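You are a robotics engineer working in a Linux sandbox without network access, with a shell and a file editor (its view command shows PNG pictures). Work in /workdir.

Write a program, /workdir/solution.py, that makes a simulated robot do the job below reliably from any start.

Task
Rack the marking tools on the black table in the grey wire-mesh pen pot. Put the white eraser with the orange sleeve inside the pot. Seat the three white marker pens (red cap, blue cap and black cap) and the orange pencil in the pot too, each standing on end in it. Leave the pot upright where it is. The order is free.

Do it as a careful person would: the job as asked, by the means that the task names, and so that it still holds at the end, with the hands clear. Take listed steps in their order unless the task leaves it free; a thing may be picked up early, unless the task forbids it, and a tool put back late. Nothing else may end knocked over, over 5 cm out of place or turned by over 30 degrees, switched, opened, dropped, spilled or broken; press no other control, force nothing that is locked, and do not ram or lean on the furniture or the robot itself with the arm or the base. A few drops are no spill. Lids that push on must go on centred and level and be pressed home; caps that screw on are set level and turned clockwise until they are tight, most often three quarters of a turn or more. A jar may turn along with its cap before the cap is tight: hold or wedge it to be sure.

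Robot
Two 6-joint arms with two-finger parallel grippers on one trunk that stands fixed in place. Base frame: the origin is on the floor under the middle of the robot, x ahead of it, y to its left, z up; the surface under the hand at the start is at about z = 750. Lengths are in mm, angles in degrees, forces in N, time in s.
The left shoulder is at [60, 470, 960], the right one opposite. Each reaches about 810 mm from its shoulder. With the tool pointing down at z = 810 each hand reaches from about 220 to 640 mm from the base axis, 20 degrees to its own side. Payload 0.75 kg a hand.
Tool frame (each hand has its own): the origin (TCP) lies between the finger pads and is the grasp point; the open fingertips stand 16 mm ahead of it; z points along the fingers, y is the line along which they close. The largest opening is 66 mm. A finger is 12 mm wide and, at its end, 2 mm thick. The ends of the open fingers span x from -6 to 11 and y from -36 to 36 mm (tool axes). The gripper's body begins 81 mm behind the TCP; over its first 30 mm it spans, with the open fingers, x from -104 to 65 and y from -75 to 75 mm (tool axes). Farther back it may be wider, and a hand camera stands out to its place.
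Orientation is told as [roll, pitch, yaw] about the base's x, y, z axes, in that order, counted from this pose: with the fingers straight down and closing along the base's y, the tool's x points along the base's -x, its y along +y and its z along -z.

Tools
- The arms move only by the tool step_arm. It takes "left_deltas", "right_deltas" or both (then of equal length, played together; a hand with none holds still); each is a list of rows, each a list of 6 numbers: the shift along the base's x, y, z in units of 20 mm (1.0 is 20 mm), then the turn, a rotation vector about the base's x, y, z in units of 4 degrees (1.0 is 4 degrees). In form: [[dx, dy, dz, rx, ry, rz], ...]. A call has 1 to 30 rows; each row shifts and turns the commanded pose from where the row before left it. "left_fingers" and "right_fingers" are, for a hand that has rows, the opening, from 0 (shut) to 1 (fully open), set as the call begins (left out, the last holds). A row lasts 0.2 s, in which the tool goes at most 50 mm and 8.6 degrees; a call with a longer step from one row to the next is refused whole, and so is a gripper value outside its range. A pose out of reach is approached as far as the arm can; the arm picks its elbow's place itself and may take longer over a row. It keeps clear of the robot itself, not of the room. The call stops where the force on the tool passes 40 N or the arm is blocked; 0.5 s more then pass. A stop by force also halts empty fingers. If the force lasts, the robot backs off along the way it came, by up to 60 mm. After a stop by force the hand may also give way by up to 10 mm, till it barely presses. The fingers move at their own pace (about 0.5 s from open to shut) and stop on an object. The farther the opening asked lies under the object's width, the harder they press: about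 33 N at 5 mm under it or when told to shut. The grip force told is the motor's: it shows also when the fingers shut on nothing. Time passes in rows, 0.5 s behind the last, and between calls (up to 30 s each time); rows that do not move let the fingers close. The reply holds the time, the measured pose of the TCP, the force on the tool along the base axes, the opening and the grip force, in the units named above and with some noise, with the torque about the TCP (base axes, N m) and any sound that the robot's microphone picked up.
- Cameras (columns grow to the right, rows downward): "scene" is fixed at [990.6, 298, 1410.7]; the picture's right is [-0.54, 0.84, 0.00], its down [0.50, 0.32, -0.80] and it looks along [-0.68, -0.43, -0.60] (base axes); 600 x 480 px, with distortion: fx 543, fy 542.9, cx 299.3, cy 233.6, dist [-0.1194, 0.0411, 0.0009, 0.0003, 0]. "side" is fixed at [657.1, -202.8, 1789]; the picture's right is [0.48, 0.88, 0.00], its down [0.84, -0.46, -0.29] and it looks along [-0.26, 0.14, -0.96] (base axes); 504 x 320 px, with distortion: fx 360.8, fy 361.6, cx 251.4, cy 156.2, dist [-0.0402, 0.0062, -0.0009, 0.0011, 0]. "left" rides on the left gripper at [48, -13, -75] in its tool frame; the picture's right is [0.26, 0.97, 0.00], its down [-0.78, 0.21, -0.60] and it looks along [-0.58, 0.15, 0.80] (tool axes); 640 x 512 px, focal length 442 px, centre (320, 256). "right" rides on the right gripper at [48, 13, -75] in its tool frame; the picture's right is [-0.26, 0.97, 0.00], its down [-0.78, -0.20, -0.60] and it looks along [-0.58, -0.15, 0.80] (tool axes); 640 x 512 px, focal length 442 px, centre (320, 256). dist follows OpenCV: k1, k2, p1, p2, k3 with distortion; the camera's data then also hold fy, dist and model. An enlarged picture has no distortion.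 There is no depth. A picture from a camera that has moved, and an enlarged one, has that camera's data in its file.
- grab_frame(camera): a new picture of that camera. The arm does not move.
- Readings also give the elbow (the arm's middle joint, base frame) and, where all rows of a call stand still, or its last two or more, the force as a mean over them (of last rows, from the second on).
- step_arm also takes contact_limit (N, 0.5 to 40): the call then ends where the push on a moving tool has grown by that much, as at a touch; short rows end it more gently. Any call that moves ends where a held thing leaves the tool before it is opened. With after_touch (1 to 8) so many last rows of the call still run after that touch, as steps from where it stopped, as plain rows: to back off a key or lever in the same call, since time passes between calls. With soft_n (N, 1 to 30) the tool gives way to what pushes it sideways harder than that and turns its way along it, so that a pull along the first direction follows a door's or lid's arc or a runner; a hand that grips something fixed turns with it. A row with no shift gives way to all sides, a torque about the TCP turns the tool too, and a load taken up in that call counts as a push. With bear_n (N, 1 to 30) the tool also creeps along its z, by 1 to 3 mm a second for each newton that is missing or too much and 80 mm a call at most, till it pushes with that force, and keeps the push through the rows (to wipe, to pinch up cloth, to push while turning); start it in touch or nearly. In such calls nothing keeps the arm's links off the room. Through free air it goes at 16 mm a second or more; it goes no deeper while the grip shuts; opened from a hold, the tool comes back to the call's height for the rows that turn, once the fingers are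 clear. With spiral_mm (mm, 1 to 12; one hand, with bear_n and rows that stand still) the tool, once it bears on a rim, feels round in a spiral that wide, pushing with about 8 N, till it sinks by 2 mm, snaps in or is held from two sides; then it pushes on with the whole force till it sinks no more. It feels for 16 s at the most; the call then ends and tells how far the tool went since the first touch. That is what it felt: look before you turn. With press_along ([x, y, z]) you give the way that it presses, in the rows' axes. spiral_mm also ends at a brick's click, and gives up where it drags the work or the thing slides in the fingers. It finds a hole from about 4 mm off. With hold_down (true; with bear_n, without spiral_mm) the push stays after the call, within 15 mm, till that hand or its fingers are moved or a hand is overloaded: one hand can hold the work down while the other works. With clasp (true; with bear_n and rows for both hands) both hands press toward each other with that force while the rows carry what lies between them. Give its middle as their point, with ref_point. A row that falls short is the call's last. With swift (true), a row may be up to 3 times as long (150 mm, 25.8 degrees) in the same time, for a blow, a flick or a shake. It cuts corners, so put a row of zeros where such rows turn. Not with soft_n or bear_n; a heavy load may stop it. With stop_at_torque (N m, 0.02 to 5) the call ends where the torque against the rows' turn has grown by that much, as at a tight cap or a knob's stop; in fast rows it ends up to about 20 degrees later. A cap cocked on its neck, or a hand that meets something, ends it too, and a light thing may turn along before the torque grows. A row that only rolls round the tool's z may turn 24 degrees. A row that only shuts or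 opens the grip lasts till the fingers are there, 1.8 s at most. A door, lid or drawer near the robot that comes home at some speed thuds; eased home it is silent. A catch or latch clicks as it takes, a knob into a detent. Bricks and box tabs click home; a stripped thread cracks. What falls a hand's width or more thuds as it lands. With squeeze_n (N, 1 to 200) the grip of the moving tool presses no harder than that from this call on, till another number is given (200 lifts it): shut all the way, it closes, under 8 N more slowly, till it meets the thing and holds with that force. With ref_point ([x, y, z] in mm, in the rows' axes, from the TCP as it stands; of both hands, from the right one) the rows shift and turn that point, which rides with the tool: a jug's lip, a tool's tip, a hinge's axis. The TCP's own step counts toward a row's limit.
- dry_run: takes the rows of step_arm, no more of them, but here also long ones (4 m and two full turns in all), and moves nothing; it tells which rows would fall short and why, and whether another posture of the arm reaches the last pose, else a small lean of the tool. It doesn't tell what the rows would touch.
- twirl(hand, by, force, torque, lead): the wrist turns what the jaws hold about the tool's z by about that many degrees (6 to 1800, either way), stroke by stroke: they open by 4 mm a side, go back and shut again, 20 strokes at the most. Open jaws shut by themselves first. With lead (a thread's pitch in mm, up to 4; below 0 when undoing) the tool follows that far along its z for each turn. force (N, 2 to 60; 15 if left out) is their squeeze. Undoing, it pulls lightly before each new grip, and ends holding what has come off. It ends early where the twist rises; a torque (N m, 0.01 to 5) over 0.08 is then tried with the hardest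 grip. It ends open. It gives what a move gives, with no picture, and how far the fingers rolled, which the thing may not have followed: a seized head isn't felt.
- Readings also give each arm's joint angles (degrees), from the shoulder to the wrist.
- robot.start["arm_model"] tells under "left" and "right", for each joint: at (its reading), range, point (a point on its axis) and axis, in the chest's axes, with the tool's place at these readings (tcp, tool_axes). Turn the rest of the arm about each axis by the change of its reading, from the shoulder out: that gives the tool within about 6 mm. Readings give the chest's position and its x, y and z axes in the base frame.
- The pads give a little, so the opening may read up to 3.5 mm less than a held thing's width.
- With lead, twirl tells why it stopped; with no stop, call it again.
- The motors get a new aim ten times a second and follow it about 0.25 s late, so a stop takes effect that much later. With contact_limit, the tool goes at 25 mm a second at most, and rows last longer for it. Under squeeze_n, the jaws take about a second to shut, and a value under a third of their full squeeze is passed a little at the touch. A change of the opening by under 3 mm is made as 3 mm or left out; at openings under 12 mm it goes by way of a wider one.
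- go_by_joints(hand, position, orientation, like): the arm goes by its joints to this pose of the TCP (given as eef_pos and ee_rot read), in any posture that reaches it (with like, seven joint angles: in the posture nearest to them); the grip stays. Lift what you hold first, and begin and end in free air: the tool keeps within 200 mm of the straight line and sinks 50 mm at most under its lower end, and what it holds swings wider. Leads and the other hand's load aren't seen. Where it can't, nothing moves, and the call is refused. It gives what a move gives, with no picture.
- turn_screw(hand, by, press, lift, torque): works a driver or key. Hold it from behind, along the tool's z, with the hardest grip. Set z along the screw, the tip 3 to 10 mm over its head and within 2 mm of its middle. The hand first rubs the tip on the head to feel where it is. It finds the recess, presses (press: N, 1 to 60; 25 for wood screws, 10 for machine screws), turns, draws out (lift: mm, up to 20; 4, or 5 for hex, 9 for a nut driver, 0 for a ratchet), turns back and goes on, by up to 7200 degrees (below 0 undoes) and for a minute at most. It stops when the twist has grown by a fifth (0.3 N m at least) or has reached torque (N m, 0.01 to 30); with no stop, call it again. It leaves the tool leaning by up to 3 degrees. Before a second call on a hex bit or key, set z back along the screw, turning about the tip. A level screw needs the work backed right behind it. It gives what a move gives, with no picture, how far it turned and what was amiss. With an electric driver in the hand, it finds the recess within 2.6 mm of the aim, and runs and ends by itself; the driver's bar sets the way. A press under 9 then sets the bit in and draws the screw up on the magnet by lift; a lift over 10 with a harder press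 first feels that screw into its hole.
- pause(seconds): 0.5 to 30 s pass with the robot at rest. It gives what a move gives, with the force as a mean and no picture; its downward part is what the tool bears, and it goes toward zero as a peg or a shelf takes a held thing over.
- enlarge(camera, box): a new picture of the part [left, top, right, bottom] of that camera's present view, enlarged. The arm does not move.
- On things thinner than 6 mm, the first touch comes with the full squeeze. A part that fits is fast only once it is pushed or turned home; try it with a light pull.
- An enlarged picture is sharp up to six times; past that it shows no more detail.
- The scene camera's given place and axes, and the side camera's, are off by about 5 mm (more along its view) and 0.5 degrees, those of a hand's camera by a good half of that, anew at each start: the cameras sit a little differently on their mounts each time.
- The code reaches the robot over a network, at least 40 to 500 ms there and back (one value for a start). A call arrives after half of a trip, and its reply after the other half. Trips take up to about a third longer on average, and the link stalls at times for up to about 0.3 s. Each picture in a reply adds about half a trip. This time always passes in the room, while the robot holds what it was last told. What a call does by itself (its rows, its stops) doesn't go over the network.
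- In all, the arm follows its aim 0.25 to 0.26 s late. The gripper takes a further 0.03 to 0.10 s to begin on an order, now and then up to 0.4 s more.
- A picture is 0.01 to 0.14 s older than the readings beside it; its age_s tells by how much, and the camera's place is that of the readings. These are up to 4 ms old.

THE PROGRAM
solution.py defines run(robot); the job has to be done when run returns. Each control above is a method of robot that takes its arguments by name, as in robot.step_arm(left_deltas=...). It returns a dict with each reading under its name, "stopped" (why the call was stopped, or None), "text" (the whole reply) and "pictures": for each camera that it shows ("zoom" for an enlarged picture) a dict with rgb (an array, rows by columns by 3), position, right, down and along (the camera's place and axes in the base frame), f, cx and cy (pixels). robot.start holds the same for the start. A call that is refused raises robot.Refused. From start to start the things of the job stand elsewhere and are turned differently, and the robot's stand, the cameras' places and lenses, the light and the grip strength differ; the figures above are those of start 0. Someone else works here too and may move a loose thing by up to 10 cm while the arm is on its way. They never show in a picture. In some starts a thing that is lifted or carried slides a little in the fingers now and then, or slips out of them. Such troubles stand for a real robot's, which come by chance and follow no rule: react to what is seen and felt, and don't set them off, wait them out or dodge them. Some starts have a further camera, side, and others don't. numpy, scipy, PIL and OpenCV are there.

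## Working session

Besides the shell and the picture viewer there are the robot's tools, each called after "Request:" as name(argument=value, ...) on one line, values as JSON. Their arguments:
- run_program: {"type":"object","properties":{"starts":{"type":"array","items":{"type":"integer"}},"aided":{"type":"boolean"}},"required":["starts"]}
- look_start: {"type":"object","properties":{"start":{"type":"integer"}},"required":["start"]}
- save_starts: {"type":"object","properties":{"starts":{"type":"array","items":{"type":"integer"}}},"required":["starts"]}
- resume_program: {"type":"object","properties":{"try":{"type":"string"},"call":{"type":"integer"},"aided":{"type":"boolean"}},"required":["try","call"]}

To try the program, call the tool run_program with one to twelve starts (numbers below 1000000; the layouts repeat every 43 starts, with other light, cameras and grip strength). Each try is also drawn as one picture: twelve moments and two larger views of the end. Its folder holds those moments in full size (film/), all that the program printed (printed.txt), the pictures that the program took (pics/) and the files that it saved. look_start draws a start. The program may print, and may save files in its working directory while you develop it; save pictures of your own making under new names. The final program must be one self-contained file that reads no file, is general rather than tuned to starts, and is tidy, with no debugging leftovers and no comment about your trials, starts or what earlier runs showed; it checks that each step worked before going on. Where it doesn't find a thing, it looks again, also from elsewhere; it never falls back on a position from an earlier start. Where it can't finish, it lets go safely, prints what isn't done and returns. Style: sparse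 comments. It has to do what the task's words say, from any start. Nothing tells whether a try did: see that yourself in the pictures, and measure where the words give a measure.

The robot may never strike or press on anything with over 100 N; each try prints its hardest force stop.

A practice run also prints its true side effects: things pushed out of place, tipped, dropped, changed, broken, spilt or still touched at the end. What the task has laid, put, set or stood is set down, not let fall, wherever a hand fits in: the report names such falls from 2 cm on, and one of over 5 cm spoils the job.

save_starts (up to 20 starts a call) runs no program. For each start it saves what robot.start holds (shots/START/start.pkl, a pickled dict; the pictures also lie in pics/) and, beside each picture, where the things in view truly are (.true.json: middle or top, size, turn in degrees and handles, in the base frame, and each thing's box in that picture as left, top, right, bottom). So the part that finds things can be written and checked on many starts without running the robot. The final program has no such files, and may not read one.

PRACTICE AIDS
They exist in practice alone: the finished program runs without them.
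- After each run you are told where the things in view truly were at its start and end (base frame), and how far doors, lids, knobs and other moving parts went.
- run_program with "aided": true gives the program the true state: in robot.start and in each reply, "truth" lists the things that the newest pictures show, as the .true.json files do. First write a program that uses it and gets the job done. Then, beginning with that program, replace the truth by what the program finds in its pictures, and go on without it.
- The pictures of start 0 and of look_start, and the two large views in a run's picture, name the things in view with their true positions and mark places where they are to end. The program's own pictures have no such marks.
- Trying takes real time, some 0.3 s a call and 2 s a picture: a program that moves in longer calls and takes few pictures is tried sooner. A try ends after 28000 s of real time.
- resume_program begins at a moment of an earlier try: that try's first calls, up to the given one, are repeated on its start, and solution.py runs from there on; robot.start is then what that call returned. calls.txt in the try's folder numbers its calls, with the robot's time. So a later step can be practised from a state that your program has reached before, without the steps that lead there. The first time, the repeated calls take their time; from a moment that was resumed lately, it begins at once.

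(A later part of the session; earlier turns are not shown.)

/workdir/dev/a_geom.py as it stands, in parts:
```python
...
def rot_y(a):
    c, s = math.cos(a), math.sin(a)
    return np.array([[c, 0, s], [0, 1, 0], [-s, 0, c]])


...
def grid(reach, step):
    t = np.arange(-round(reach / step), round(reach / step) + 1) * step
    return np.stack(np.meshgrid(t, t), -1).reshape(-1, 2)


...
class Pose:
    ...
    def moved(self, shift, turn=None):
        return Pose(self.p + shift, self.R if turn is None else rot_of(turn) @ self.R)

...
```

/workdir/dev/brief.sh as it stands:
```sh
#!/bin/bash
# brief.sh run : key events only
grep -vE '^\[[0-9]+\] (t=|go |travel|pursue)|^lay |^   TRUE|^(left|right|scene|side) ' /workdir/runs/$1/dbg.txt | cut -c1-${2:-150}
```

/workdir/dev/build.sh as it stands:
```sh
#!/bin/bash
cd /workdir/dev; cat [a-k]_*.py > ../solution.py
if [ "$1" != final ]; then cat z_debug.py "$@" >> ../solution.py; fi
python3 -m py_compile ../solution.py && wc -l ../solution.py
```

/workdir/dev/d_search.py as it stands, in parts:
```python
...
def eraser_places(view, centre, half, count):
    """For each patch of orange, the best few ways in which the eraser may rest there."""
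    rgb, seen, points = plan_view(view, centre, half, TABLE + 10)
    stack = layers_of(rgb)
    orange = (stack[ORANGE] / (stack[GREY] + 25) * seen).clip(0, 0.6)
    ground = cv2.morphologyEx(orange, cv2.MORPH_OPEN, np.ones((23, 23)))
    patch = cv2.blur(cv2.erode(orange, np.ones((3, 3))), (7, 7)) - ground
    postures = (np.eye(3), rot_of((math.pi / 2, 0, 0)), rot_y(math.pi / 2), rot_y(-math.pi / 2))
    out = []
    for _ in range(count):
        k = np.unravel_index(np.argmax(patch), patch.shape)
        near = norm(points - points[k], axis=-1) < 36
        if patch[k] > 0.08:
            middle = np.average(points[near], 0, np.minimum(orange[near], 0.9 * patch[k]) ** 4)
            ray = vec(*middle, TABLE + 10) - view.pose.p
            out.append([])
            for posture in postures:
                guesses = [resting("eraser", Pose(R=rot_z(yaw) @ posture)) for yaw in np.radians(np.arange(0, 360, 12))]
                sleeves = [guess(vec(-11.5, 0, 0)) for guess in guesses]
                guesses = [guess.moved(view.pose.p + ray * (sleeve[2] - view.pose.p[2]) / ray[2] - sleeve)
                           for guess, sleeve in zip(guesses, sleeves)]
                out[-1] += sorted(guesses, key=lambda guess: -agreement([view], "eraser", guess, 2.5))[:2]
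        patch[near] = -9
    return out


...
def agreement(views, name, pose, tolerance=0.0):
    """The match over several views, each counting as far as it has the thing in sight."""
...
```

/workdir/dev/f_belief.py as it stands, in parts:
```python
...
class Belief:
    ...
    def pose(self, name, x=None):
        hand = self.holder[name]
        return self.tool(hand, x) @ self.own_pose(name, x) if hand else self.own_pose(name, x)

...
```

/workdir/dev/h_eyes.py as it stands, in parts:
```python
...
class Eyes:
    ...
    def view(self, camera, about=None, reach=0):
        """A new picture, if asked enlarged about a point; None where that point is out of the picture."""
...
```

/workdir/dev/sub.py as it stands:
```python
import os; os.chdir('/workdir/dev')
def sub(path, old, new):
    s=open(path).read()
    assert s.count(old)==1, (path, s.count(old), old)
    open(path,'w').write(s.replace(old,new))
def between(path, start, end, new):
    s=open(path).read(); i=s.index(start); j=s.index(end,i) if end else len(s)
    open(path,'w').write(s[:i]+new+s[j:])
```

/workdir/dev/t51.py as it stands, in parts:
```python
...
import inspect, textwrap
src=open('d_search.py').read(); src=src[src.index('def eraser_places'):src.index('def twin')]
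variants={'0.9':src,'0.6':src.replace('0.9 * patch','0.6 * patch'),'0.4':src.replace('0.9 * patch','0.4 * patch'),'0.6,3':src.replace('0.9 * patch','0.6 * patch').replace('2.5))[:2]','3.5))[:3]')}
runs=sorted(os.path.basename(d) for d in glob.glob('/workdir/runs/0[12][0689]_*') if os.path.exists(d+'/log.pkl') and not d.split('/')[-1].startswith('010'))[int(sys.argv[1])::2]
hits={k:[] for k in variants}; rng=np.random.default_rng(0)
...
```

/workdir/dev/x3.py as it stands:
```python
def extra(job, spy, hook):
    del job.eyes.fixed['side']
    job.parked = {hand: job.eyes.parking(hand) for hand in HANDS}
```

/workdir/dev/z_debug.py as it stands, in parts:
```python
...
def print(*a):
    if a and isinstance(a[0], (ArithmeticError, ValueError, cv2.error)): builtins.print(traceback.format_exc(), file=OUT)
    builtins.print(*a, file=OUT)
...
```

View /workdir/runs/022_start945662/film.png

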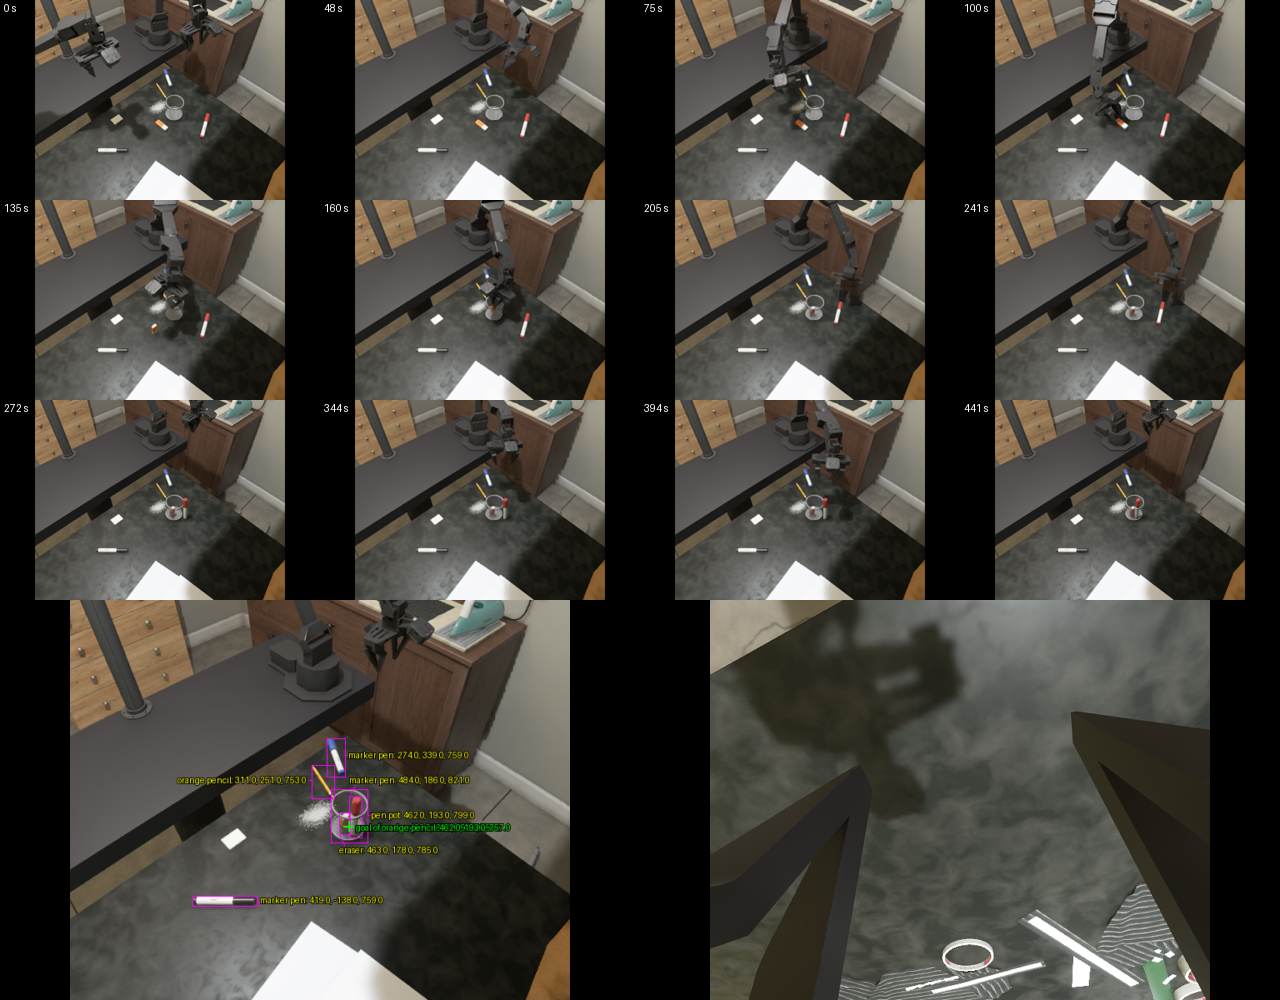

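```bash
cd /workdir/dev && python3 - <<'EOF'
s=open('t51.py').read()
a=s.index('variants='); b=s.index('\n',a)
s=s[:a]+'''old='out[-1] += sorted(guesses, key=lambda guess: -agreement([view], "eraser", guess, 2.5))[:2]'
assert old in src
v1=src.replace(old,"""guesses = sorted(guesses, key=lambda guess: -agreement([view], "eraser", guess, 4))[:4]
                guesses = [guess.moved((*shift, 0)) for guess in guesses for shift in grid(4, 4)]
                """+old)
v2=src.replace(old,"""guesses = [guess.moved((*shift, 0)) for guess in guesses for shift in grid(4, 4)[[1, 3, 4, 5, 7]]]
                """+old)
v3=src.replace(old,"""guesses = [guess.moved((*shift, 0)) for guess in guesses for shift in grid(4, 4)]
                """+old)
variants={'now':src,'v1':v1,'v2':v2,'v3':v3}'''+s[b:]
s=s.replace("glob.glob('/workdir/runs/0[12][0689]_*')","glob.glob('/workdir/runs/0[12][019]_*')").replace("startswith('010')","startswith(('010','011'))")
open('t51.py','w').write(s)
EOF
(timeout 560 python3 t51.py 0 > /tmp/o0 & timeout 560 python3 t51.py 1 > /tmp/o1; wait); cat /tmp/o0 /tmp/o1
```

```text
019_start102 53 right m0.61 end [np.False_, np.False_, np.False_, np.False_]
019_start102 55 right m0.65 end [np.False_, np.True_, np.True_, np.True_]
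019_start140 19 right m0.67  [np.False_, np.True_, np.True_, np.True_]
019_start140 53 right m0.66 end [np.False_, np.True_, np.True_, np.True_]
019_start149 52 right m0.77  [np.False_, np.True_, np.True_, np.True_]
019_start860018 56 left m0.56 end [np.False_, np.False_, np.False_, np.False_]
019_start95 54 left m0.67  [np.False_, np.True_, np.True_, np.True_]
020_start268853 75 left m0.64  [np.False_, np.True_, np.True_, np.True_]
020_start376951 70 left m0.57  [np.False_, np.True_, np.True_, np.True_]
020_start376951 102 left m0.73 end [np.False_, np.True_, np.True_, np.True_]
020_start654159 84 right m0.72 end [np.True_, np.True_, np.False_, np.False_]
020_start724985 56 right m0.58 end [np.False_, np.True_, np.True_, np.True_]
020_start778820 10 right m0.84  [np.False_, np.True_, np.True_, np.True_]
020_start778820 71 left m0.68 end [np.False_, np.True_, np.True_, np.True_]
020_start968127 54 left m0.63 end [np.True_, np.False_, np.True_, np.False_]
021_start165470 52 left m0.62 end [np.True_, np.False_, np.True_, np.False_]
021_start400253 53 left m0.70  [np.False_, np.True_, np.True_, np.True_]
021_start571174 54 right m0.59 end [np.False_, np.True_, np.True_, np.True_]
021_start945662 51 left m0.56 end [np.False_, np.False_, np.True_, np.False_]
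{'now': (np.int64(80), 96), 'v1': (np.int64(91), 96), 'v2': (np.int64(93), 96), 'v3': (np.int64(90), 96)}
019_start50 78 left m0.80 end [np.True_, np.False_, np.True_, np.True_]
019_start91 52 right m0.61 end [np.False_, np.True_, np.True_, np.True_]
020_start31414 41 right m0.66  [np.True_, np.False_, np.True_, np.True_]
020_start556787 26 right m0.62  [np.False_, np.False_, np.False_, np.False_]
020_start556787 69 left m0.57 end [np.True_, np.False_, np.True_, np.True_]
020_start776839 68 left m0.55 end [np.False_, np.False_, np.False_, np.False_]
020_start776839 72 scene m0.69 end [np.True_, np.False_, np.False_, np.False_]
020_start834820 69 left m0.57 end [np.True_, np.False_, np.True_, np.False_]
021_start390853 49 right m0.59 end [np.True_, np.True_, np.True_, np.False_]
{'now': (np.int64(98), 101), 'v1': (np.int64(94), 101), 'v2': (np.int64(98), 101), 'v3': (np.int64(96), 101)}
```

```bash
cd /workdir/dev && python3 - <<'EOF'
from sub import *
sub('d_search.py','''                guesses = [guess.moved(view.pose.p + ray * (sleeve[2] - view.pose.p[2]) / ray[2] - sleeve)
                           for guess, sleeve in zip(guesses, sleeves)]
''','''                guesses = [guess.moved(view.pose.p + ray * (sleeve[2] - view.pose.p[2]) / ray[2] - sleeve + shift)
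                           for guess, sleeve in zip(guesses, sleeves) for shift in shifts]
''')
sub('d_search.py','''rot_y(-math.pi / 2))
    out = []
''','''rot_y(-math.pi / 2))
    shifts, out = ((0, 0, 0), (4, 0, 0), (-4, 0, 0), (0, 4, 0), (0, -4, 0)), []
''')
EOF
cat t10.py; ls /workdir/shots | wc -l; (timeout 570 python3 t10.py scene > /tmp/o0 & timeout 570 python3 t10.py side > /tmp/o1; wait); tail -25 /tmp/o0 | cut -c1-200; tail -25 /tmp/o1 | cut -c1-200
```

```text
exec(open('load.py').read())
cv2.setNumThreads(1)
cam=sys.argv[1]
for i in range(30):
    s,tr=start_truth(i); v=View(s['pictures'][cam],cam); t0=time.time()
    r=search(v,list(SHAPES)); line=f'{i:2d} {time.time()-t0:.0f}s'
    for n in SHAPES:
        near=lambda P: norm(P.p-tr[n].p)<(35 if n=='pot' or P.R[:,0]@tr[n].R[:,0]>0 else 70) and (n=='pot' or abs(P.R[:,0]@tr[n].R[:,0])>.95)
        good=[(m,P) for m,P in r[n] if near(P)]; bad=[m for m,P in r[n] if not near(P)]
        g=good[0][0] if good else 0;b=max(bad+[0]); line+=f' | {n[:5]} {g:.2f} {b:.2f}'+('!' if g<b+.1 else ' ')
        if n in('pencil','black marker'): line+=f'{right_way_round(v,n,good[0][1])*np.sign(good[0][1].R[:,0]@tr[n].R[:,0]):5.1f}' if good else '     '
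    print(line)
50
 5 14s | pot 0.63 0.02  | erase 0.81 0.29  | penci 0.95 0.00   1.1 | red m 0.93 0.19  | blue  0.85 0.22  | black 0.63 0.61!  1.0
 6 15s | pot 0.48 0.01  | erase 0.87 0.39  | penci 0.86 0.00   1.5 | red m 0.90 0.33  | blue  0.86 0.30  | black 0.71 0.53   2.4
 7 14s | pot 0.53 0.00  | erase 0.89 0.41  | penci 0.90 0.00   0.8 | red m 0.96 0.28  | blue  0.93 0.22  | black 0.67 0.57!  1.6
 8 15s | pot 0.62 0.00  | erase 0.79 0.35  | penci 0.93 0.00   1.6 | red m 0.88 0.09  | blue  0.83 0.00  | black 0.64 0.49   1.7
 9 15s | pot 0.61 0.12  | erase 0.76 0.28  | penci 0.88 0.00   0.2 | red m 0.91 0.54  | blue  0.82 0.32  | black 0.61 0.59!  0.4
10 16s | pot 0.63 0.00  | erase 0.76 0.34  | penci 0.79 0.00  -0.4 | red m 0.95 0.00  | blue  0.80 0.20  | black 0.66 0.53   1.6
11 15s | pot 0.55 0.01  | erase 0.82 0.52  | penci 0.91 0.00   1.1 | red m 0.94 0.34  | blue  0.85 0.22  | black 0.82 0.51   1.7
12 15s | pot 0.38 0.00  | erase 0.93 0.59  | penci 0.78 0.17   0.7 | red m 0.90 0.21  | blue  0.90 0.23  | black 0.66 0.49   2.2
13 16s | pot 0.49 0.00  | erase 0.60 0.39  | penci 0.86 0.00  -1.7 | red m 0.90 0.27  | blue  0.86 0.26  | black 0.75 0.54   1.8
14 15s | pot 0.63 0.00  | erase 0.69 0.31  | penci 0.88 0.18   0.9 | red m 0.93 0.18  | blue  0.85 0.26  | black 0.62 0.51   0.9
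15 14s | pot 0.55 0.03  | erase 0.74 0.34  | penci 0.91 0.00   1.1 | red m 0.91 0.25  | blue  0.81 0.00  | black 0.71 0.60   2.8
16 15s | pot 0.62 0.02  | erase 0.78 0.49  | penci 0.92 0.00   1.7 | red m 0.93 0.22  | blue  0.64 0.00  | black 0.79 0.54   1.1
17 15s | pot 0.65 0.05  | erase 0.87 0.41  | penci 0.92 0.00   1.8 | red m 0.94 0.31  | blue  0.84 0.37  | black 0.92 0.51   0.6
18 15s | pot 0.65 0.02  | erase 0.80 0.65  | penci 0.76 0.00  -0.5 | red m 0.89 0.20  | blue  0.91 0.00  | black 0.72 0.62   0.5
19 16s | pot 0.49 0.01  | erase 0.63 0.54! | penci 0.81 0.00   0.8 | red m 0.91 0.22  | blue  0.90 0.34  | black 0.79 0.54   1.9
20 15s | pot 0.55 0.01  | erase 0.83 0.32  | penci 0.97 0.00   1.7 | red m 0.92 0.36  | blue  0.91 0.40  | black 0.84 0.50   1.3
21 16s | pot 0.60 0.02  | erase 0.72 0.42  | penci 0.93 0.24   0.7 | red m 0.92 0.16  | blue  0.85 0.14  | black 0.64 0.58!  1.1
22 16s | pot 0.66 0.00  | erase 0.91 0.40  | penci 0.90 0.00   0.6 | red m 0.93 0.35  | blue  0.78 0.11  | black 0.65 0.53   0.4
23 15s | pot 0.52 0.02  | erase 0.81 0.35  | penci 0.89 0.00   1.5 | red m 0.94 0.19  | blue  0.83 0.00  | black 0.85 0.51   1.8
24 14s | pot 0.65 0.05  | erase 0.80 0.34  | penci 0.96 0.00   2.1 | red m 0.94 0.21  | blue  0.80 0.00  | black 0.83 0.50   1.8
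25 13s | pot 0.56 0.00  | erase 0.93 0.36  | penci 0.91 0.00   1.1 | red m 0.89 0.20  | blue  0.81 0.21  | black 0.87 0.52   2.2
26 13s | pot 0.56 0.05  | erase 0.70 0.29  | penci 0.89 0.00   0.0 | red m 0.93 0.38  | blue  0.78 0.00  | black 0.69 0.49   1.7
27 13s | pot 0.53 0.03  | erase 0.80 0.20  | penci 0.91 0.00   1.4 | red m 0.90 0.25  | blue  0.73 0.28  | black 0.71 0.54   2.2
28 12s | pot 0.65 0.04  | erase 0.78 0.28  | penci 0.88 0.00   0.2 | red m 0.91 0.44  | blue  0.85 0.26  | black 0.72 0.54   0.2
29 12s | pot 0.53 0.05  | erase 0.83 0.41  | penci 0.89 0.00   1.6 | red m 0.90 0.29  | blue  0.93 0.16  | black 0.79 0.53   0.7
 5 15s | pot 0.30 0.01  | erase 0.83 0.42  | penci 0.51 0.00   0.8 | red m 0.94 0.22  | blue  0.45 0.19  | black 0.65 0.69!  1.0
 6 16s | pot 0.21 0.00  | erase 0.82 0.66  | penci 0.73 0.00   2.2 | red m 0.92 0.35  | blue  0.84 0.02  | black 0.81 0.54   2.2
 7 16s | pot 0.34 0.03  | erase 0.88 0.63  | penci 0.89 0.23   0.8 | red m 0.93 0.20  | blue  0.92 0.00  | black 0.87 0.52   1.4
 8 14s | pot 0.35 0.01  | erase 0.75 0.44  | penci 0.94 0.00   1.2 | red m 0.93 0.11  | blue  0.83 0.00  | black 0.64 0.54!  0.2
 9 14s | pot 0.18 0.23! | erase 0.87 0.54  | penci 0.56 0.00  -1.6 | red m 0.90 0.29  | blue  0.88 0.31  | black 0.00 0.53!     
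10 16s | pot 0.20 0.12! | erase 0.68 0.58  | penci 0.71 0.00   0.2 | red m 0.00 0.33! | blue  0.59 0.30  | black 0.63 0.69!  0.5
11 16s | pot 0.08 0.52! | erase 0.66 0.41  | penci 0.00 0.00!      | red m 0.92 0.47  | blue  0.48 0.26  | black 0.68 0.54   1.8
12 15s | pot 0.28 0.18  | erase 0.84 0.69  | penci 0.79 0.00   0.5 | red m 0.92 0.33  | blue  0.91 0.00  | black 0.79 0.54   1.5
13 16s | pot 0.30 0.00  | erase 0.69 0.38  | penci 0.71 0.00   4.5 | red m 0.94 0.34  | blue  0.86 0.14  | black 0.00 0.59!     
14 15s | pot 0.25 0.00  | erase 0.69 0.39  | penci 0.72 0.00   0.8 | red m 0.93 0.05  | blue  0.90 0.35  | black 0.81 0.53   1.7
15 16s | pot 0.21 0.00  | erase 0.42 0.30  | penci 0.31 0.17   1.3 | red m 0.90 0.22  | blue  0.76 0.00  | black 0.65 0.65!  0.3
16 15s | pot 0.00 0.00! | erase 0.71 0.38  | penci 0.57 0.29   1.2 | red m 0.70 0.13  | blue  0.54 0.28  | black 0.74 0.62   1.6
17 15s | pot 0.35 0.02  | erase 0.82 0.42  | penci 0.81 0.00   1.3 | red m 0.94 0.24  | blue  0.78 0.23  | black 0.68 0.57  -0.1
18 16s | pot 0.33 0.01  | erase 0.87 0.18  | penci 0.39 0.00  -1.0 | red m 0.95 0.29  | blue  0.44 0.13  | black 0.74 0.66!  0.9
19 16s | pot 0.27 0.24! | erase 0.78 0.43  | penci 0.77 0.00   1.8 | red m 0.90 0.00  | blue  0.72 0.00  | black 0.75 0.54   0.7
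20 17s | pot 0.37 0.00  | erase 0.75 0.46  | penci 0.75 0.01   1.2 | red m 0.93 0.00  | blue  0.78 0.29  | black 0.72 0.74!  1.7
21 16s | pot 0.26 0.00  | erase 0.88 0.56  | penci 0.87 0.00   0.8 | red m 0.94 0.11  | blue  0.87 0.00  | black 0.64 0.56!  0.6
22 16s | pot -0.03 0.03! | erase 0.83 0.68  | penci 0.38 0.00   0.0 | red m 0.92 0.39  | blue  0.64 0.18  | black 0.63 0.52   1.0
23 16s | pot 0.17 0.19! | erase 0.79 0.62  | penci 0.45 0.06  -1.4 | red m 0.93 0.00  | blue  0.00 0.45! | black 0.65 0.52   1.9
24 13s | pot 0.23 0.00  | erase 0.79 0.43  | penci 0.72 0.00   1.2 | red m 0.92 0.15  | blue  0.84 0.12  | black 0.85 0.55   1.6
25 13s | pot 0.19 0.19! | erase 0.78 0.58  | penci 0.64 0.00   0.4 | red m 0.90 0.21  | blue  0.59 0.20  | black 0.00 0.54!     
26 13s | pot -0.01 0.23! | erase 0.78 0.48  | penci 0.00 0.29!      | red m 0.90 0.40  | blue  0.58 0.00  | black 0.73 0.54   0.7
27 13s | pot 0.12 0.12! | erase 0.81 0.51  | penci 0.68 0.00   2.1 | red m 0.92 0.25  | blue  0.67 0.31  | black 0.80 0.51   1.6
28 13s | pot 0.21 0.04  | erase 0.77 0.61  | penci 0.61 0.07  -3.7 | red m 0.93 0.38  | blue  0.85 0.26  | black 0.00 0.54!     
29 13s | pot 0.28 0.41! | erase 0.82 0.62  | penci 0.64 0.00   2.0 | red m 0.90 0.40  | blue  0.89 0.00  | black 0.60 0.52! -0.1
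```

```bash
cd /workdir/dev && python3 -c "print([(s,s%43) for s in (262442, 14751, 767701, 228257, 428977, 294058, 191920, 910596, 168357, 799936, 836869, 76425, 146508, 648942, 648445, 139664, 2861, 915785, 175571, 304358, 209550, 566416, 711756, 191493, 987684, 207442, 938156, 402838, 314302, 23618, 379735, 175017, 982249, 153779, 277626, 348974)])"; ./build.sh x3.py
```

```text
[(262442, 13), (14751, 2), (767701, 22), (228257, 13), (428977, 9), (294058, 24), (191920, 11), (910596, 28), (168357, 12), (799936, 7), (836869, 3), (76425, 14), (146508, 7), (648942, 29), (648445, 5), (139664, 0), (2861, 23), (915785, 14), (175571, 2), (304358, 4), (209550, 11), (566416, 20), (711756, 20), (191493, 14), (987684, 17), (207442, 10), (938156, 25), (402838, 14), (314302, 15), (23618, 11), (379735, 2), (175017, 7), (982249, 0), (153779, 11), (277626, 18), (348974, 29)]
2338 ../solution.py
```

Request:
run_program(starts=[814651,990181,259550,262442,14751,767701,228257,428977,294058,191920,910596,168357], aided=true)

```text
start 814651: the program ran to its end; ended at 781 s after 323 calls; force stops 0; side effects: none; picture: runs/023_start814651/film.png
truly, at the start (base frame, mm): eraser middle [367.0, -205.0, 756.0], turned 175.0 degrees; pen pot middle [450.0, -61.0, 799.0], turned -90.0 degrees; marker pen middle [563.0, 156.0, 759.0], turned -137.0 degrees; marker pen middle [395.0, 78.0, 759.0], turned -133.0 degrees; marker pen middle [457.0, -268.0, 759.0], turned -166.0 degrees; orange pencil middle [301.0, -63.0, 753.0], turned 88.0 degrees; white tailor's chalk middle [300.0, -261.0, 753.0], turned -90.0 degrees; narrow cloth offcut middle [665.0, -279.0, 751.0], its own corners [[595.0, -225.0, 751.0], [649.0, -328.0, 752.0], [732.0, -299.0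, 750.0], [734.0, -245.0, 762.0]], 100% lying open; curl of ravelled yarn middle [702.0, -253.0, 755.0], its own corners [[703.0, -241.0, 753.0], [689.0, -254.0, 751.0], [698.0, -264.0, 755.0], [720.0, -255.0, 760.0]], 100% lying open; frayed cloth sliver middle [709.0, -232.0, 756.0], its own corners [[696.0, -219.0, 751.0], [716.0, -250.0, 762.0], [718.0, -244.0, 761.0], [705.0, -221.0, 753.0]], 100% lying open
truly, at the end (base frame, mm): eraser middle [455.0, -54.0, 785.0], turned -58.0 degrees; pen pot middle [450.0, -60.0, 799.0], turned -90.0 degrees; marker pen middle [472.0, -63.0, 821.0], turned -84.0 degrees; marker pen middle [445.0, -37.0, 821.0], turned -93.0 degrees; marker pen middle [436.0, -74.0, 821.0], turned -18.0 degrees; orange pencil middle [427.0, -58.0, 810.0], turned 80.0 degrees
the black marker isn't where it was | the pencil or the pot has shifted | cpu 104 calls 323 pictures 101 attempts {'eraser': 2, 'pencil': 2, 're

start 990181: the program ran to its end; ended at 749 s after 329 calls; force stops 0; side effects: none; picture: runs/023_start990181/film.png
truly, at the start (base frame, mm): eraser middle [529.0, -32.0, 756.0], turned -76.0 degrees; pen pot middle [581.0, 128.0, 799.0], turned -154.0 degrees; marker pen middle [712.0, 240.0, 759.0], turned 177.0 degrees; marker pen middle [443.0, 317.0, 759.0], turned -129.0 degrees; marker pen middle [588.0, -51.0, 759.0], turned -103.0 degrees; orange pencil middle [381.0, 46.0, 753.0], turned 20.0 degrees
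truly, at the end (base frame, mm): eraser middle [598.0, 124.0, 785.0], turned 66.0 degrees; pen pot middle [582.0, 131.0, 799.0], turned -155.0 degrees; marker pen middle [585.0, 110.0, 821.0], turned -91.0 degrees; marker pen middle [596.0, 152.0, 821.0], turned -79.0 degrees; marker pen middle [560.0, 133.0, 821.0], turned -69.0 degrees; orange pencil middle [579.0, 159.0, 817.0], turned -87.0 degrees
cpu 81 calls 329 pictures 101 attempts {'eraser': 2, 'pencil': 1, 'red

start 259550: the program ran to its end; ended at 640 s after 309 calls; force stops 0; side effects: none; picture: runs/023_start259550/film.png
truly, at the start (base frame, mm): eraser middle [503.0, 48.0, 756.0], turned 143.0 degrees; pen pot middle [486.0, 239.0, 799.0], turned 14.0 degrees; marker pen middle [543.0, 408.0, 759.0], turned -88.0 degrees; marker pen middle [397.0, 365.0, 759.0], turned 147.0 degrees; marker pen middle [383.0, -48.0, 759.0], turned 88.0 degrees; orange pencil middle [267.0, 274.0, 753.0], turned -127.0 degrees; white tailor's chalk middle [300.0, 59.0, 753.0], turned -90.0 degrees
truly, at the end (base frame, mm): eraser middle [488.0, 228.0, 785.0], turned 49.0 degrees; pen pot middle [484.0, 239.0, 799.0], turned 14.0 degrees; marker pen middle [508.0, 239.0, 821.0], turned -108.0 degrees; marker pen middle [492.0, 260.0, 821.0], turned -70.0 degrees; marker pen middle [459.0, 243.0, 821.0], turned -56.0 degrees; orange pencil middle [472.0, 259.0, 816.0], turned -64.0 degrees
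cpu 100 calls 309 pictures 99 attempts {'eraser': 3, 'pencil': 1, 'red

start 262442: the program ran to its end; ended at 607 s after 318 calls; force stops 0; side effects: none; picture: runs/023_start262442/film.png
truly, at the start (base frame, mm): eraser middle [583.0, 157.0, 756.0], turned 41.0 degrees; pen pot middle [456.0, 128.0, 799.0], turned -123.0 degrees; marker pen middle [597.0, 320.0, 759.0], turned 161.0 degrees; marker pen middle [389.0, 291.0, 759.0], turned 161.0 degrees; marker pen middle [303.0, -92.0, 759.0], turned -7.0 degrees; orange pencil middle [307.0, 65.0, 753.0], turned -53.0 degrees; white tailor's chalk middle [300.0, -29.0, 753.0], turned -90.0 degrees
truly, at the end (base frame, mm): eraser middle [459.0, 126.0, 785.0], turned 79.0 degrees; pen pot middle [454.0, 124.0, 799.0], turned -122.0 degrees; marker pen middle [465.0, 104.0, 821.0], turned -117.0 degrees; marker pen middle [458.0, 147.0, 821.0], turned -122.0 degrees; marker pen middle [432.0, 111.0, 821.0], turned 35.0 degrees; orange pencil middle [440.0, 100.0, 818.0], turned -157.0 degrees
cpu 102 calls 318 pictures 98 attempts {'eraser': 3, 'pencil': 1, 'red

start 14751: the program ran to its end; ended at 617 s after 352 calls; force stops 1, the hardest at 40 N; side effects: none; picture: runs/023_start14751/film.png
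truly, at the start (base frame, mm): eraser middle [503.0, 48.0, 756.0], turned 143.0 degrees; pen pot middle [486.0, 239.0, 799.0], turned 14.0 degrees; marker pen middle [543.0, 408.0, 759.0], turned -88.0 degrees; marker pen middle [397.0, 365.0, 759.0], turned 147.0 degrees; marker pen middle [383.0, -48.0, 759.0], turned 88.0 degrees; orange pencil middle [267.0, 274.0, 753.0], turned -127.0 degrees; narrow tape roll middle [727.0, -627.0, 754.0], turned -152.0 degrees
truly, at the end (base frame, mm): eraser middle [487.0, 243.0, 785.0], turned 4.0 degrees; pen pot middle [486.0, 239.0, 799.0], turned 14.0 degrees; marker pen middle [510.0, 233.0, 821.0], turned -109.0 degrees; marker pen middle [489.0, 214.0, 821.0], turned 14.0 degrees; marker pen middle [465.0, 246.0, 821.0], turned -115.0 degrees; orange pencil middle [460.0, 236.0, 816.0], turned -31.0 degrees
[65] TEXT ['stopped in row 6 (left hand): the held thing left the tool | the left arm stopped: stopped in row 6 (left hand): the held thing lef | [89] TEXT ['stopped in row 7 (left hand): the held thing left the tool | the left arm stopped: stopped in row 7 (left hand): the held thing lef | cpu 91 calls 352 pictures 104 attempts {'eraser': 5, 'pencil': 1, 'red

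start 767701: the program ran to its end; ended at 649 s after 297 calls; force stops 0; side effects: none; picture: runs/023_start767701/film.png
truly, at the start (base frame, mm): eraser middle [537.0, -218.0, 756.0], turned 128.0 degrees; pen pot middle [455.0, 41.0, 799.0], turned -165.0 degrees; marker pen middle [589.0, 213.0, 759.0], turned -51.0 degrees; marker pen middle [295.0, 225.0, 759.0], turned 7.0 degrees; marker pen middle [421.0, -145.0, 759.0], turned -123.0 degrees; orange pencil middle [291.0, -14.0, 753.0], turned 55.0 degrees
truly, at the end (base frame, mm): eraser middle [468.0, 56.0, 785.0], turned -126.0 degrees; pen pot middle [458.0, 41.0, 799.0], turned -163.0 degrees; marker pen middle [480.0, 36.0, 821.0], turned -105.0 degrees; marker pen middle [462.0, 20.0, 821.0], turned 18.0 degrees; marker pen middle [443.0, 53.0, 821.0], turned 31.0 degrees; orange pencil middle [439.0, 22.0, 817.0], turned -121.0 degrees
cpu 74 calls 297 pictures 82 attempts {'eraser': 2, 'pencil': 1, 'red

start 228257: the program ran to its end; ended at 1781 s after 989 calls; force stops 0; side effects: none; picture: runs/023_start228257/film.png
truly, at the start (base frame, mm): eraser middle [583.0, 157.0, 756.0], turned 41.0 degrees; pen pot middle [456.0, 128.0, 799.0], turned -123.0 degrees; marker pen middle [597.0, 320.0, 759.0], turned 161.0 degrees; marker pen middle [389.0, 291.0, 759.0], turned 161.0 degrees; marker pen middle [303.0, -92.0, 759.0], turned -7.0 degrees; orange pencil middle [307.0, 65.0, 753.0], turned -53.0 degrees; white tailor's chalk middle [300.0, -29.0, 753.0], turned -90.0 degrees
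truly, at the end (base frame, mm): eraser middle [491.0, 260.0, 756.0], turned -78.0 degrees; pen pot middle [456.0, 128.0, 799.0], turned -122.0 degrees; marker pen middle [444.0, 135.0, 818.0], turned 159.0 degrees; marker pen middle [392.0, 253.0, 759.0], turned -166.0 degrees; marker pen middle [458.0, 105.0, 821.0], turned 36.0 degrees; orange pencil middle [432.0, 115.0, 818.0], turned -150.0 degrees
 | something is in the way of the blue marker | something is in the way of the blue marker | something is in the way of the blue marker | something is in the way of the blue marker | something is in the way of the blue marker | something is in the way of the blue marker | something is in the way of the blue marker | something is in the way of the blue marker | something is in the way of the blue marker | something is in the way of the blue marker | something is in the way of the blue marker | something is in the way of the blue marker | Not done: the eraser isn't in the pot. | Not done: the blue marker isn't in the pot. | cpu 236 calls 989 pictures 264 attempts {'eraser': 14, 'pencil': 1, 'r

start 428977: the program ran to its end; ended at 669 s after 318 calls; force stops 0; side effects: none; picture: runs/023_start428977/film.png
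truly, at the start (base frame, mm): eraser middle [578.0, 165.0, 756.0], turned 173.0 degrees; pen pot middle [499.0, 266.0, 799.0], turned -106.0 degrees; marker pen middle [602.0, 403.0, 759.0], turned 166.0 degrees; marker pen middle [390.0, 366.0, 759.0], turned -99.0 degrees; marker pen middle [365.0, -73.0, 759.0], turned 105.0 degrees; orange pencil middle [268.0, 62.0, 753.0], turned 41.0 degrees; white tailor's chalk middle [300.0, -12.0, 753.0], turned -90.0 degrees
truly, at the end (base frame, mm): eraser middle [504.0, 254.0, 785.0], turned -59.0 degrees; pen pot middle [499.0, 266.0, 799.0], turned -105.0 degrees; marker pen middle [521.0, 268.0, 821.0], turned -100.0 degrees; marker pen middle [509.0, 287.0, 821.0], turned -79.0 degrees; marker pen middle [478.0, 264.0, 821.0], turned 4.0 degrees; orange pencil middle [489.0, 291.0, 818.0], turned 82.0 degrees
the eraser isn't where it was | cpu 80 calls 318 pictures 98 attempts {'eraser': 4, 'pencil': 1, 'red

start 294058: the program ran to its end; ended at 674 s after 348 calls; force stops 0; side effects: none; picture: runs/023_start294058/film.png
truly, at the start (base frame, mm): eraser middle [505.0, -91.0, 756.0], turned -133.0 degrees; pen pot middle [529.0, 111.0, 799.0], turned 92.0 degrees; marker pen middle [587.0, 240.0, 759.0], turned -20.0 degrees; marker pen middle [352.0, 368.0, 759.0], turned 111.0 degrees; marker pen middle [452.0, -188.0, 759.0], turned -149.0 degrees; orange pencil middle [374.0, 82.0, 753.0], turned -150.0 degrees; white tailor's chalk middle [335.0, -100.0, 753.0], turned -90.0 degrees
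truly, at the end (base frame, mm): eraser middle [541.0, 107.0, 785.0], turned 88.0 degrees; pen pot middle [530.0, 112.0, 799.0], turned 91.0 degrees; marker pen middle [532.0, 91.0, 821.0], turned -96.0 degrees; marker pen middle [548.0, 128.0, 821.0], turned -87.0 degrees; marker pen middle [509.0, 121.0, 821.0], turned -86.0 degrees; orange pencil middle [529.0, 140.0, 818.0], turned 77.0 degrees
the eraser isn't where it was | [191] TEXT ['stopped in row 1 (left hand): the held thing left the too | the left arm stopped: stopped in row 1 (left hand): the held thing lef | cpu 98 calls 348 pictures 106 attempts {'eraser': 4, 'pencil': 1, 'red

start 191920: the program ran to its end; ended at 514 s after 254 calls; force stops 0; side effects: none; picture: runs/023_start191920/film.png
truly, at the start (base frame, mm): eraser middle [400.0, -343.0, 756.0], turned -52.0 degrees; pen pot middle [400.0, -121.0, 799.0], turned -90.0 degrees; marker pen middle [489.0, 81.0, 759.0], turned -16.0 degrees; marker pen middle [313.0, -57.0, 759.0], turned 79.0 degrees; marker pen middle [466.0, -363.0, 759.0], turned 88.0 degrees; orange pencil middle [221.0, -54.0, 753.0], turned 141.0 degrees; white tailor's chalk middle [250.0, -321.0, 753.0], turned -90.0 degrees
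truly, at the end (base frame, mm): eraser middle [394.0, -119.0, 785.0], turned 139.0 degrees; pen pot middle [400.0, -121.0, 799.0], turned -90.0 degrees; marker pen middle [414.0, -100.0, 821.0], turned -95.0 degrees; marker pen middle [423.0, -122.0, 821.0], turned 86.0 degrees; marker pen middle [398.0, -143.0, 821.0], turned -28.0 degrees; orange pencil middle [387.0, -97.0, 817.0], turned -48.0 degrees; white tailor's chalk middle [250.0, -321.0, 753.0], turned -90.0 degrees
cpu 74 calls 254 pictures 78 attempts {'eraser': 2, 'pencil': 1, 'red

start 910596: the program ran to its end; ended at 695 s after 331 calls; force stops 0; side effects: none; picture: runs/023_start910596/film.png
truly, at the start (base frame, mm): eraser middle [504.0, -201.0, 756.0], turned 49.0 degrees; pen pot middle [484.0, 72.0, 799.0], turned -63.0 degrees; marker pen middle [602.0, 208.0, 759.0], turned 113.0 degrees; marker pen middle [406.0, 292.0, 759.0], turned 141.0 degrees; marker pen middle [428.0, -249.0, 759.0], turned -98.0 degrees; orange pencil middle [296.0, -51.0, 753.0], turned 172.0 degrees; white tailor's chalk middle [300.0, -166.0, 753.0], turned -90.0 degrees
truly, at the end (base frame, mm): eraser middle [483.0, 48.0, 785.0], turned -175.0 degrees; pen pot middle [483.0, 72.0, 799.0], turned -62.0 degrees; marker pen middle [502.0, 62.0, 821.0], turned -86.0 degrees; marker pen middle [502.0, 85.0, 821.0], turned -95.0 degrees; marker pen middle [465.0, 69.0, 821.0], turned 78.0 degrees; orange pencil middle [472.0, 50.0, 812.0], turned 147.0 degrees; white tailor's chalk middle [300.0, -166.0, 753.0], turned -90.0 degrees
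cpu 137 calls 331 pictures 104 attempts {'eraser': 3, 'pencil': 1, 're

start 168357: the program ran to its end; ended at 692 s after 363 calls; force stops 0; side effects: none; picture: runs/023_start168357/film.png
truly, at the start (base frame, mm): eraser middle [546.0, 49.0, 756.0], turned 2.0 degrees; pen pot middle [398.0, 105.0, 799.0], turned -177.0 degrees; marker pen middle [564.0, 326.0, 759.0], turned 149.0 degrees; marker pen middle [337.0, 368.0, 759.0], turned -119.0 degrees; marker pen middle [438.0, -59.0, 759.0], turned -172.0 degrees; orange pencil middle [272.0, 147.0, 753.0], turned -11.0 degrees; narrow tape roll middle [677.0, -677.0, 754.0], turned -152.0 degrees; narrow cloth offcut middle [615.0, -329.0, 751.0], its own corners [[545.0, -275.0, 751.0], [599.0, -378.0, 752.0], [682.0, -349.0, 750.0], [684.0, -295.0, 762.0]], 100% lying open
truly, at the end (base frame, mm): eraser middle [412.0, 97.0, 785.0], turned 27.0 degrees; pen pot middle [398.0, 105.0, 799.0], turned -177.0 degrees; marker pen middle [418.0, 123.0, 821.0], turned -130.0 degrees; marker pen middle [395.0, 82.0, 821.0], turned -125.0 degrees; marker pen middle [376.0, 116.0, 821.0], turned 34.0 degrees; orange pencil middle [398.0, 131.0, 817.0], turned 66.0 degrees
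the pencil or the pot doesn't keep still | the pencil or the pot doesn't keep still | cpu 96 calls 363 pictures 128 attempts {'eraser': 3, 'pencil': 4, 'red
```

```bash
cd /workdir/dev && ./brief.sh 023_start228257 170 | grep -v "NOT FOUND" | head -130
```

```text
[1] jump left
[2] jump right
[3] discover pot[-2.2 -7.4 -0. ]; era[-0.7 -9.7 -0. ]; pen[ -1.8 -10.1   0.6]; red[-2.8 -9.3 -0. ]; blu[-2.9 -9.9 -0. ]; bla[-2.5 -9.7  0. ]
===== eraser
plan left cost 0.6 lay slant -102 tool [584. 153. 770.] az 42 cpu 14
[32] touch 0.6 Fz 7.9
[33] grip 0 -> 21.8 tool [583.2 158.9 769.6] lowest 750.6
lower lay cost 1.4 foot [569.5 211.  756. ] top [570.5 149.  756. ] az -91
[48] grip 28 -> 27.8 tool [570.2 175.9 771.4] lowest 753.9
===== eraser
plan left cost 0.0 stand slant 48 tool [569. 207. 767.] az -89 cpu 23
[65] touch 1.1 Fz 9.6
[66] grip 0 -> 20.7 tool [570.4 207.2 768.4] lowest 751.2
lower stand cost 1.1 foot [540. 210. 750.] top [540. 210. 812.] az -120
[95] grip 27 -> 27.0 tool [546.1 213.5 808. ] lowest 792.2
===== eraser
plan left cost 0.0 pot slant -8 tool [541. 204. 819.] az -30 cpu 35
plan left cost 0.2 stand slant 55 tool [550. 221. 768.] az -119 cpu 39
[120] touch 4.6 Fz -8.2
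[121] grip 0 -> 20.7 tool [554.5 220.4 773. ] lowest 755.1
lower stand cost 1.1 foot [540. 210. 750.] top [540. 210. 812.] az -105
something is in the way of the eraser
!!!!! RECOVER 137
===== eraser
lower stand cost 1.5 foot [510. 270. 750.] top [510. 270. 812.] az 0
something is in the way of the eraser
!!!!! RECOVER 152
===== eraser
lower stand cost 1.1 foot [360. 210. 750.] top [360. 210. 812.] az -90
something is in the way of the eraser
!!!!! RECOVER 170
===== eraser
lower stand cost 1.5 foot [420.  -0. 750.] top [420.   0. 812.] az 0
something is in the way of the eraser
!!!!! RECOVER 188
===== eraser
lower stand cost 2.1 foot [570. 150. 750.] top [570. 150. 812.] az -75
something is in the way of the eraser
!!!!! RECOVER 206
===== eraser
lower stand cost 1.7 foot [570. 270. 750.] top [570. 270. 812.] az -105
[237] grip 27 -> 27.0 tool [573.9 281.1 776.7] lowest 760.4
===== eraser
plan left cost 0.0 pot slant -8 tool [571. 268. 819.] az -15 cpu 87
plan left cost 0.2 stand slant 55 tool [571. 271. 768.] az 75 cpu 92
[261] touch 1.4 Fz 11.4
[262] grip 0 -> 21.1 tool [568.5 269.3 769.1] lowest 751.4
lower stand cost 1.9 foot [570. 270. 750.] top [570. 270. 812.] az -60
something is in the way of the eraser
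!!!!! RECOVER 274
===== eraser
lower stand cost 2.9 foot [330. 180. 750.] top [330. 180. 812.] az -135
something is in the way of the eraser
!!!!! RECOVER 297
===== eraser
lower stand cost 2.5 foot [330. 240. 750.] top [330. 240. 812.] az -60
something is in the way of the eraser
!!!!! RECOVER 308
===== eraser
lower stand cost 2.6 foot [420. 210. 750.] top [420. 210. 812.] az -75
something is in the way of the eraser
!!!!! RECOVER 319
===== eraser
there is no place for the eraser
!!!!! RECOVER 330
===== eraser
there is no place for the eraser
!!!!! RECOVER 334
there is no place for the eraser
!!!!! RECOVER 338
there is no place for the eraser
!!!!! RECOVER 342
[346] grip 31 -> 31.1 tool [491.6 248.4 790.2] lowest 773.4
===== red marker
plan left cost 0.3 pot slant 66 tool [546. 348. 768.] az -18 cpu 136
[364] touch 0.6 Fz 11.5
[365] grip 0 -> 16.6 tool [542.7 341.1 768.9] lowest 750.7
lower pot cost 0.0 foot [ 17.5 -15.    0.6] top [ 17.5 -15.  135.6] az -119
something is in the way of the red marker
!!!!! RECOVER 378
===== red marker
lower pot cost 0.0 foot [22.5  5.   0.4] top [ 22.5   5.  135.4] az -120
something is in the way of the red marker
!!!!! RECOVER 391
===== red marker
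lower pot cost 0.0 foot [ -5.  -22.5   0.4] top [ -5.  -22.5 135.4] az 0
something is in the way of the red marker
!!!!! RECOVER 406
===== red marker
lower pot cost 0.3 foot [20.  -7.5  0.4] top [-12.2 -26.1 130.1] az 16
something is in the way of the red marker
!!!!! RECOVER 441
===== red marker
lower pot cost 0.2 foot [  7.5 -20.    0.3] top [-20.6 -20.  132.3] az 28
something is in the way of the red marker
!!!!! RECOVER 466
===== red marker
lower pot cost 0.1 foot [22.5  7.5  0.2] top [ -9.7  26.1 130. ] az -16
something is in the way of the red marker
!!!!! RECOVER 479
===== red marker
lower pot cost 0.0 foot [5. 0. 0.] top [-27.2  18.6 129.8] az 26
something is in the way of the red marker
!!!!! RECOVER 507
===== red marker
lower pot cost 0.5 foot [-20.  -12.5  -0.1] top [-20.  -12.5 134.9] az -15
something is in the way of the red marker
!!!!! RECOVER 520
===== red marker
lower pot cost 1.5 foot [-20.   12.5   0. ] top [-20.  -24.7 129.8] az 6
something is in the way of the red marker
!!!!! RECOVER 533
===== red marker
lower pot cost 0.6 foot [-10.  -17.5   0. ] top [-28.6  14.7 129.8] az -5
something is in the way of the red marker
!!!!! RECOVER 546
===== red marker
lower pot cost 1.4 foot [12.5  2.5  0.1] top [ 12.5  30.6 132.1] az -104
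[585] grip 26 -> 26.6 tool [469.5 165.2 876.9] lowest 856.4
===== blue marker
plan left cost 0.1 lay slant -90 tool [394. 286. 766.] az -18 cpu 160
[612] touch 1.2 Fz 13.1
[613] grip 0 -> 15.5 tool [393.3 283.6 766.6] lowest 750.3
lower lay cost 0.2 foot [455.4 286.6 759. ] top [324.6 253.4 759. ] az -165
[630] grip 27 -> 26.3 tool [382.1 272.5 767.3] lowest 750.6
===== blue marker
plan left cost 0.1 pot slant 58 tool [337. 259. 768.] az 14 cpu 162
[652] touch 1.6 Fz 2.4
[653] grip 0 -> 15.5 tool [335.2 249.4 769.6] lowest 751.5
lower pot cost 0.0 foot [ -0.  -22.5   0.2] top [ -0.  -22.5 135.2] az -120
```

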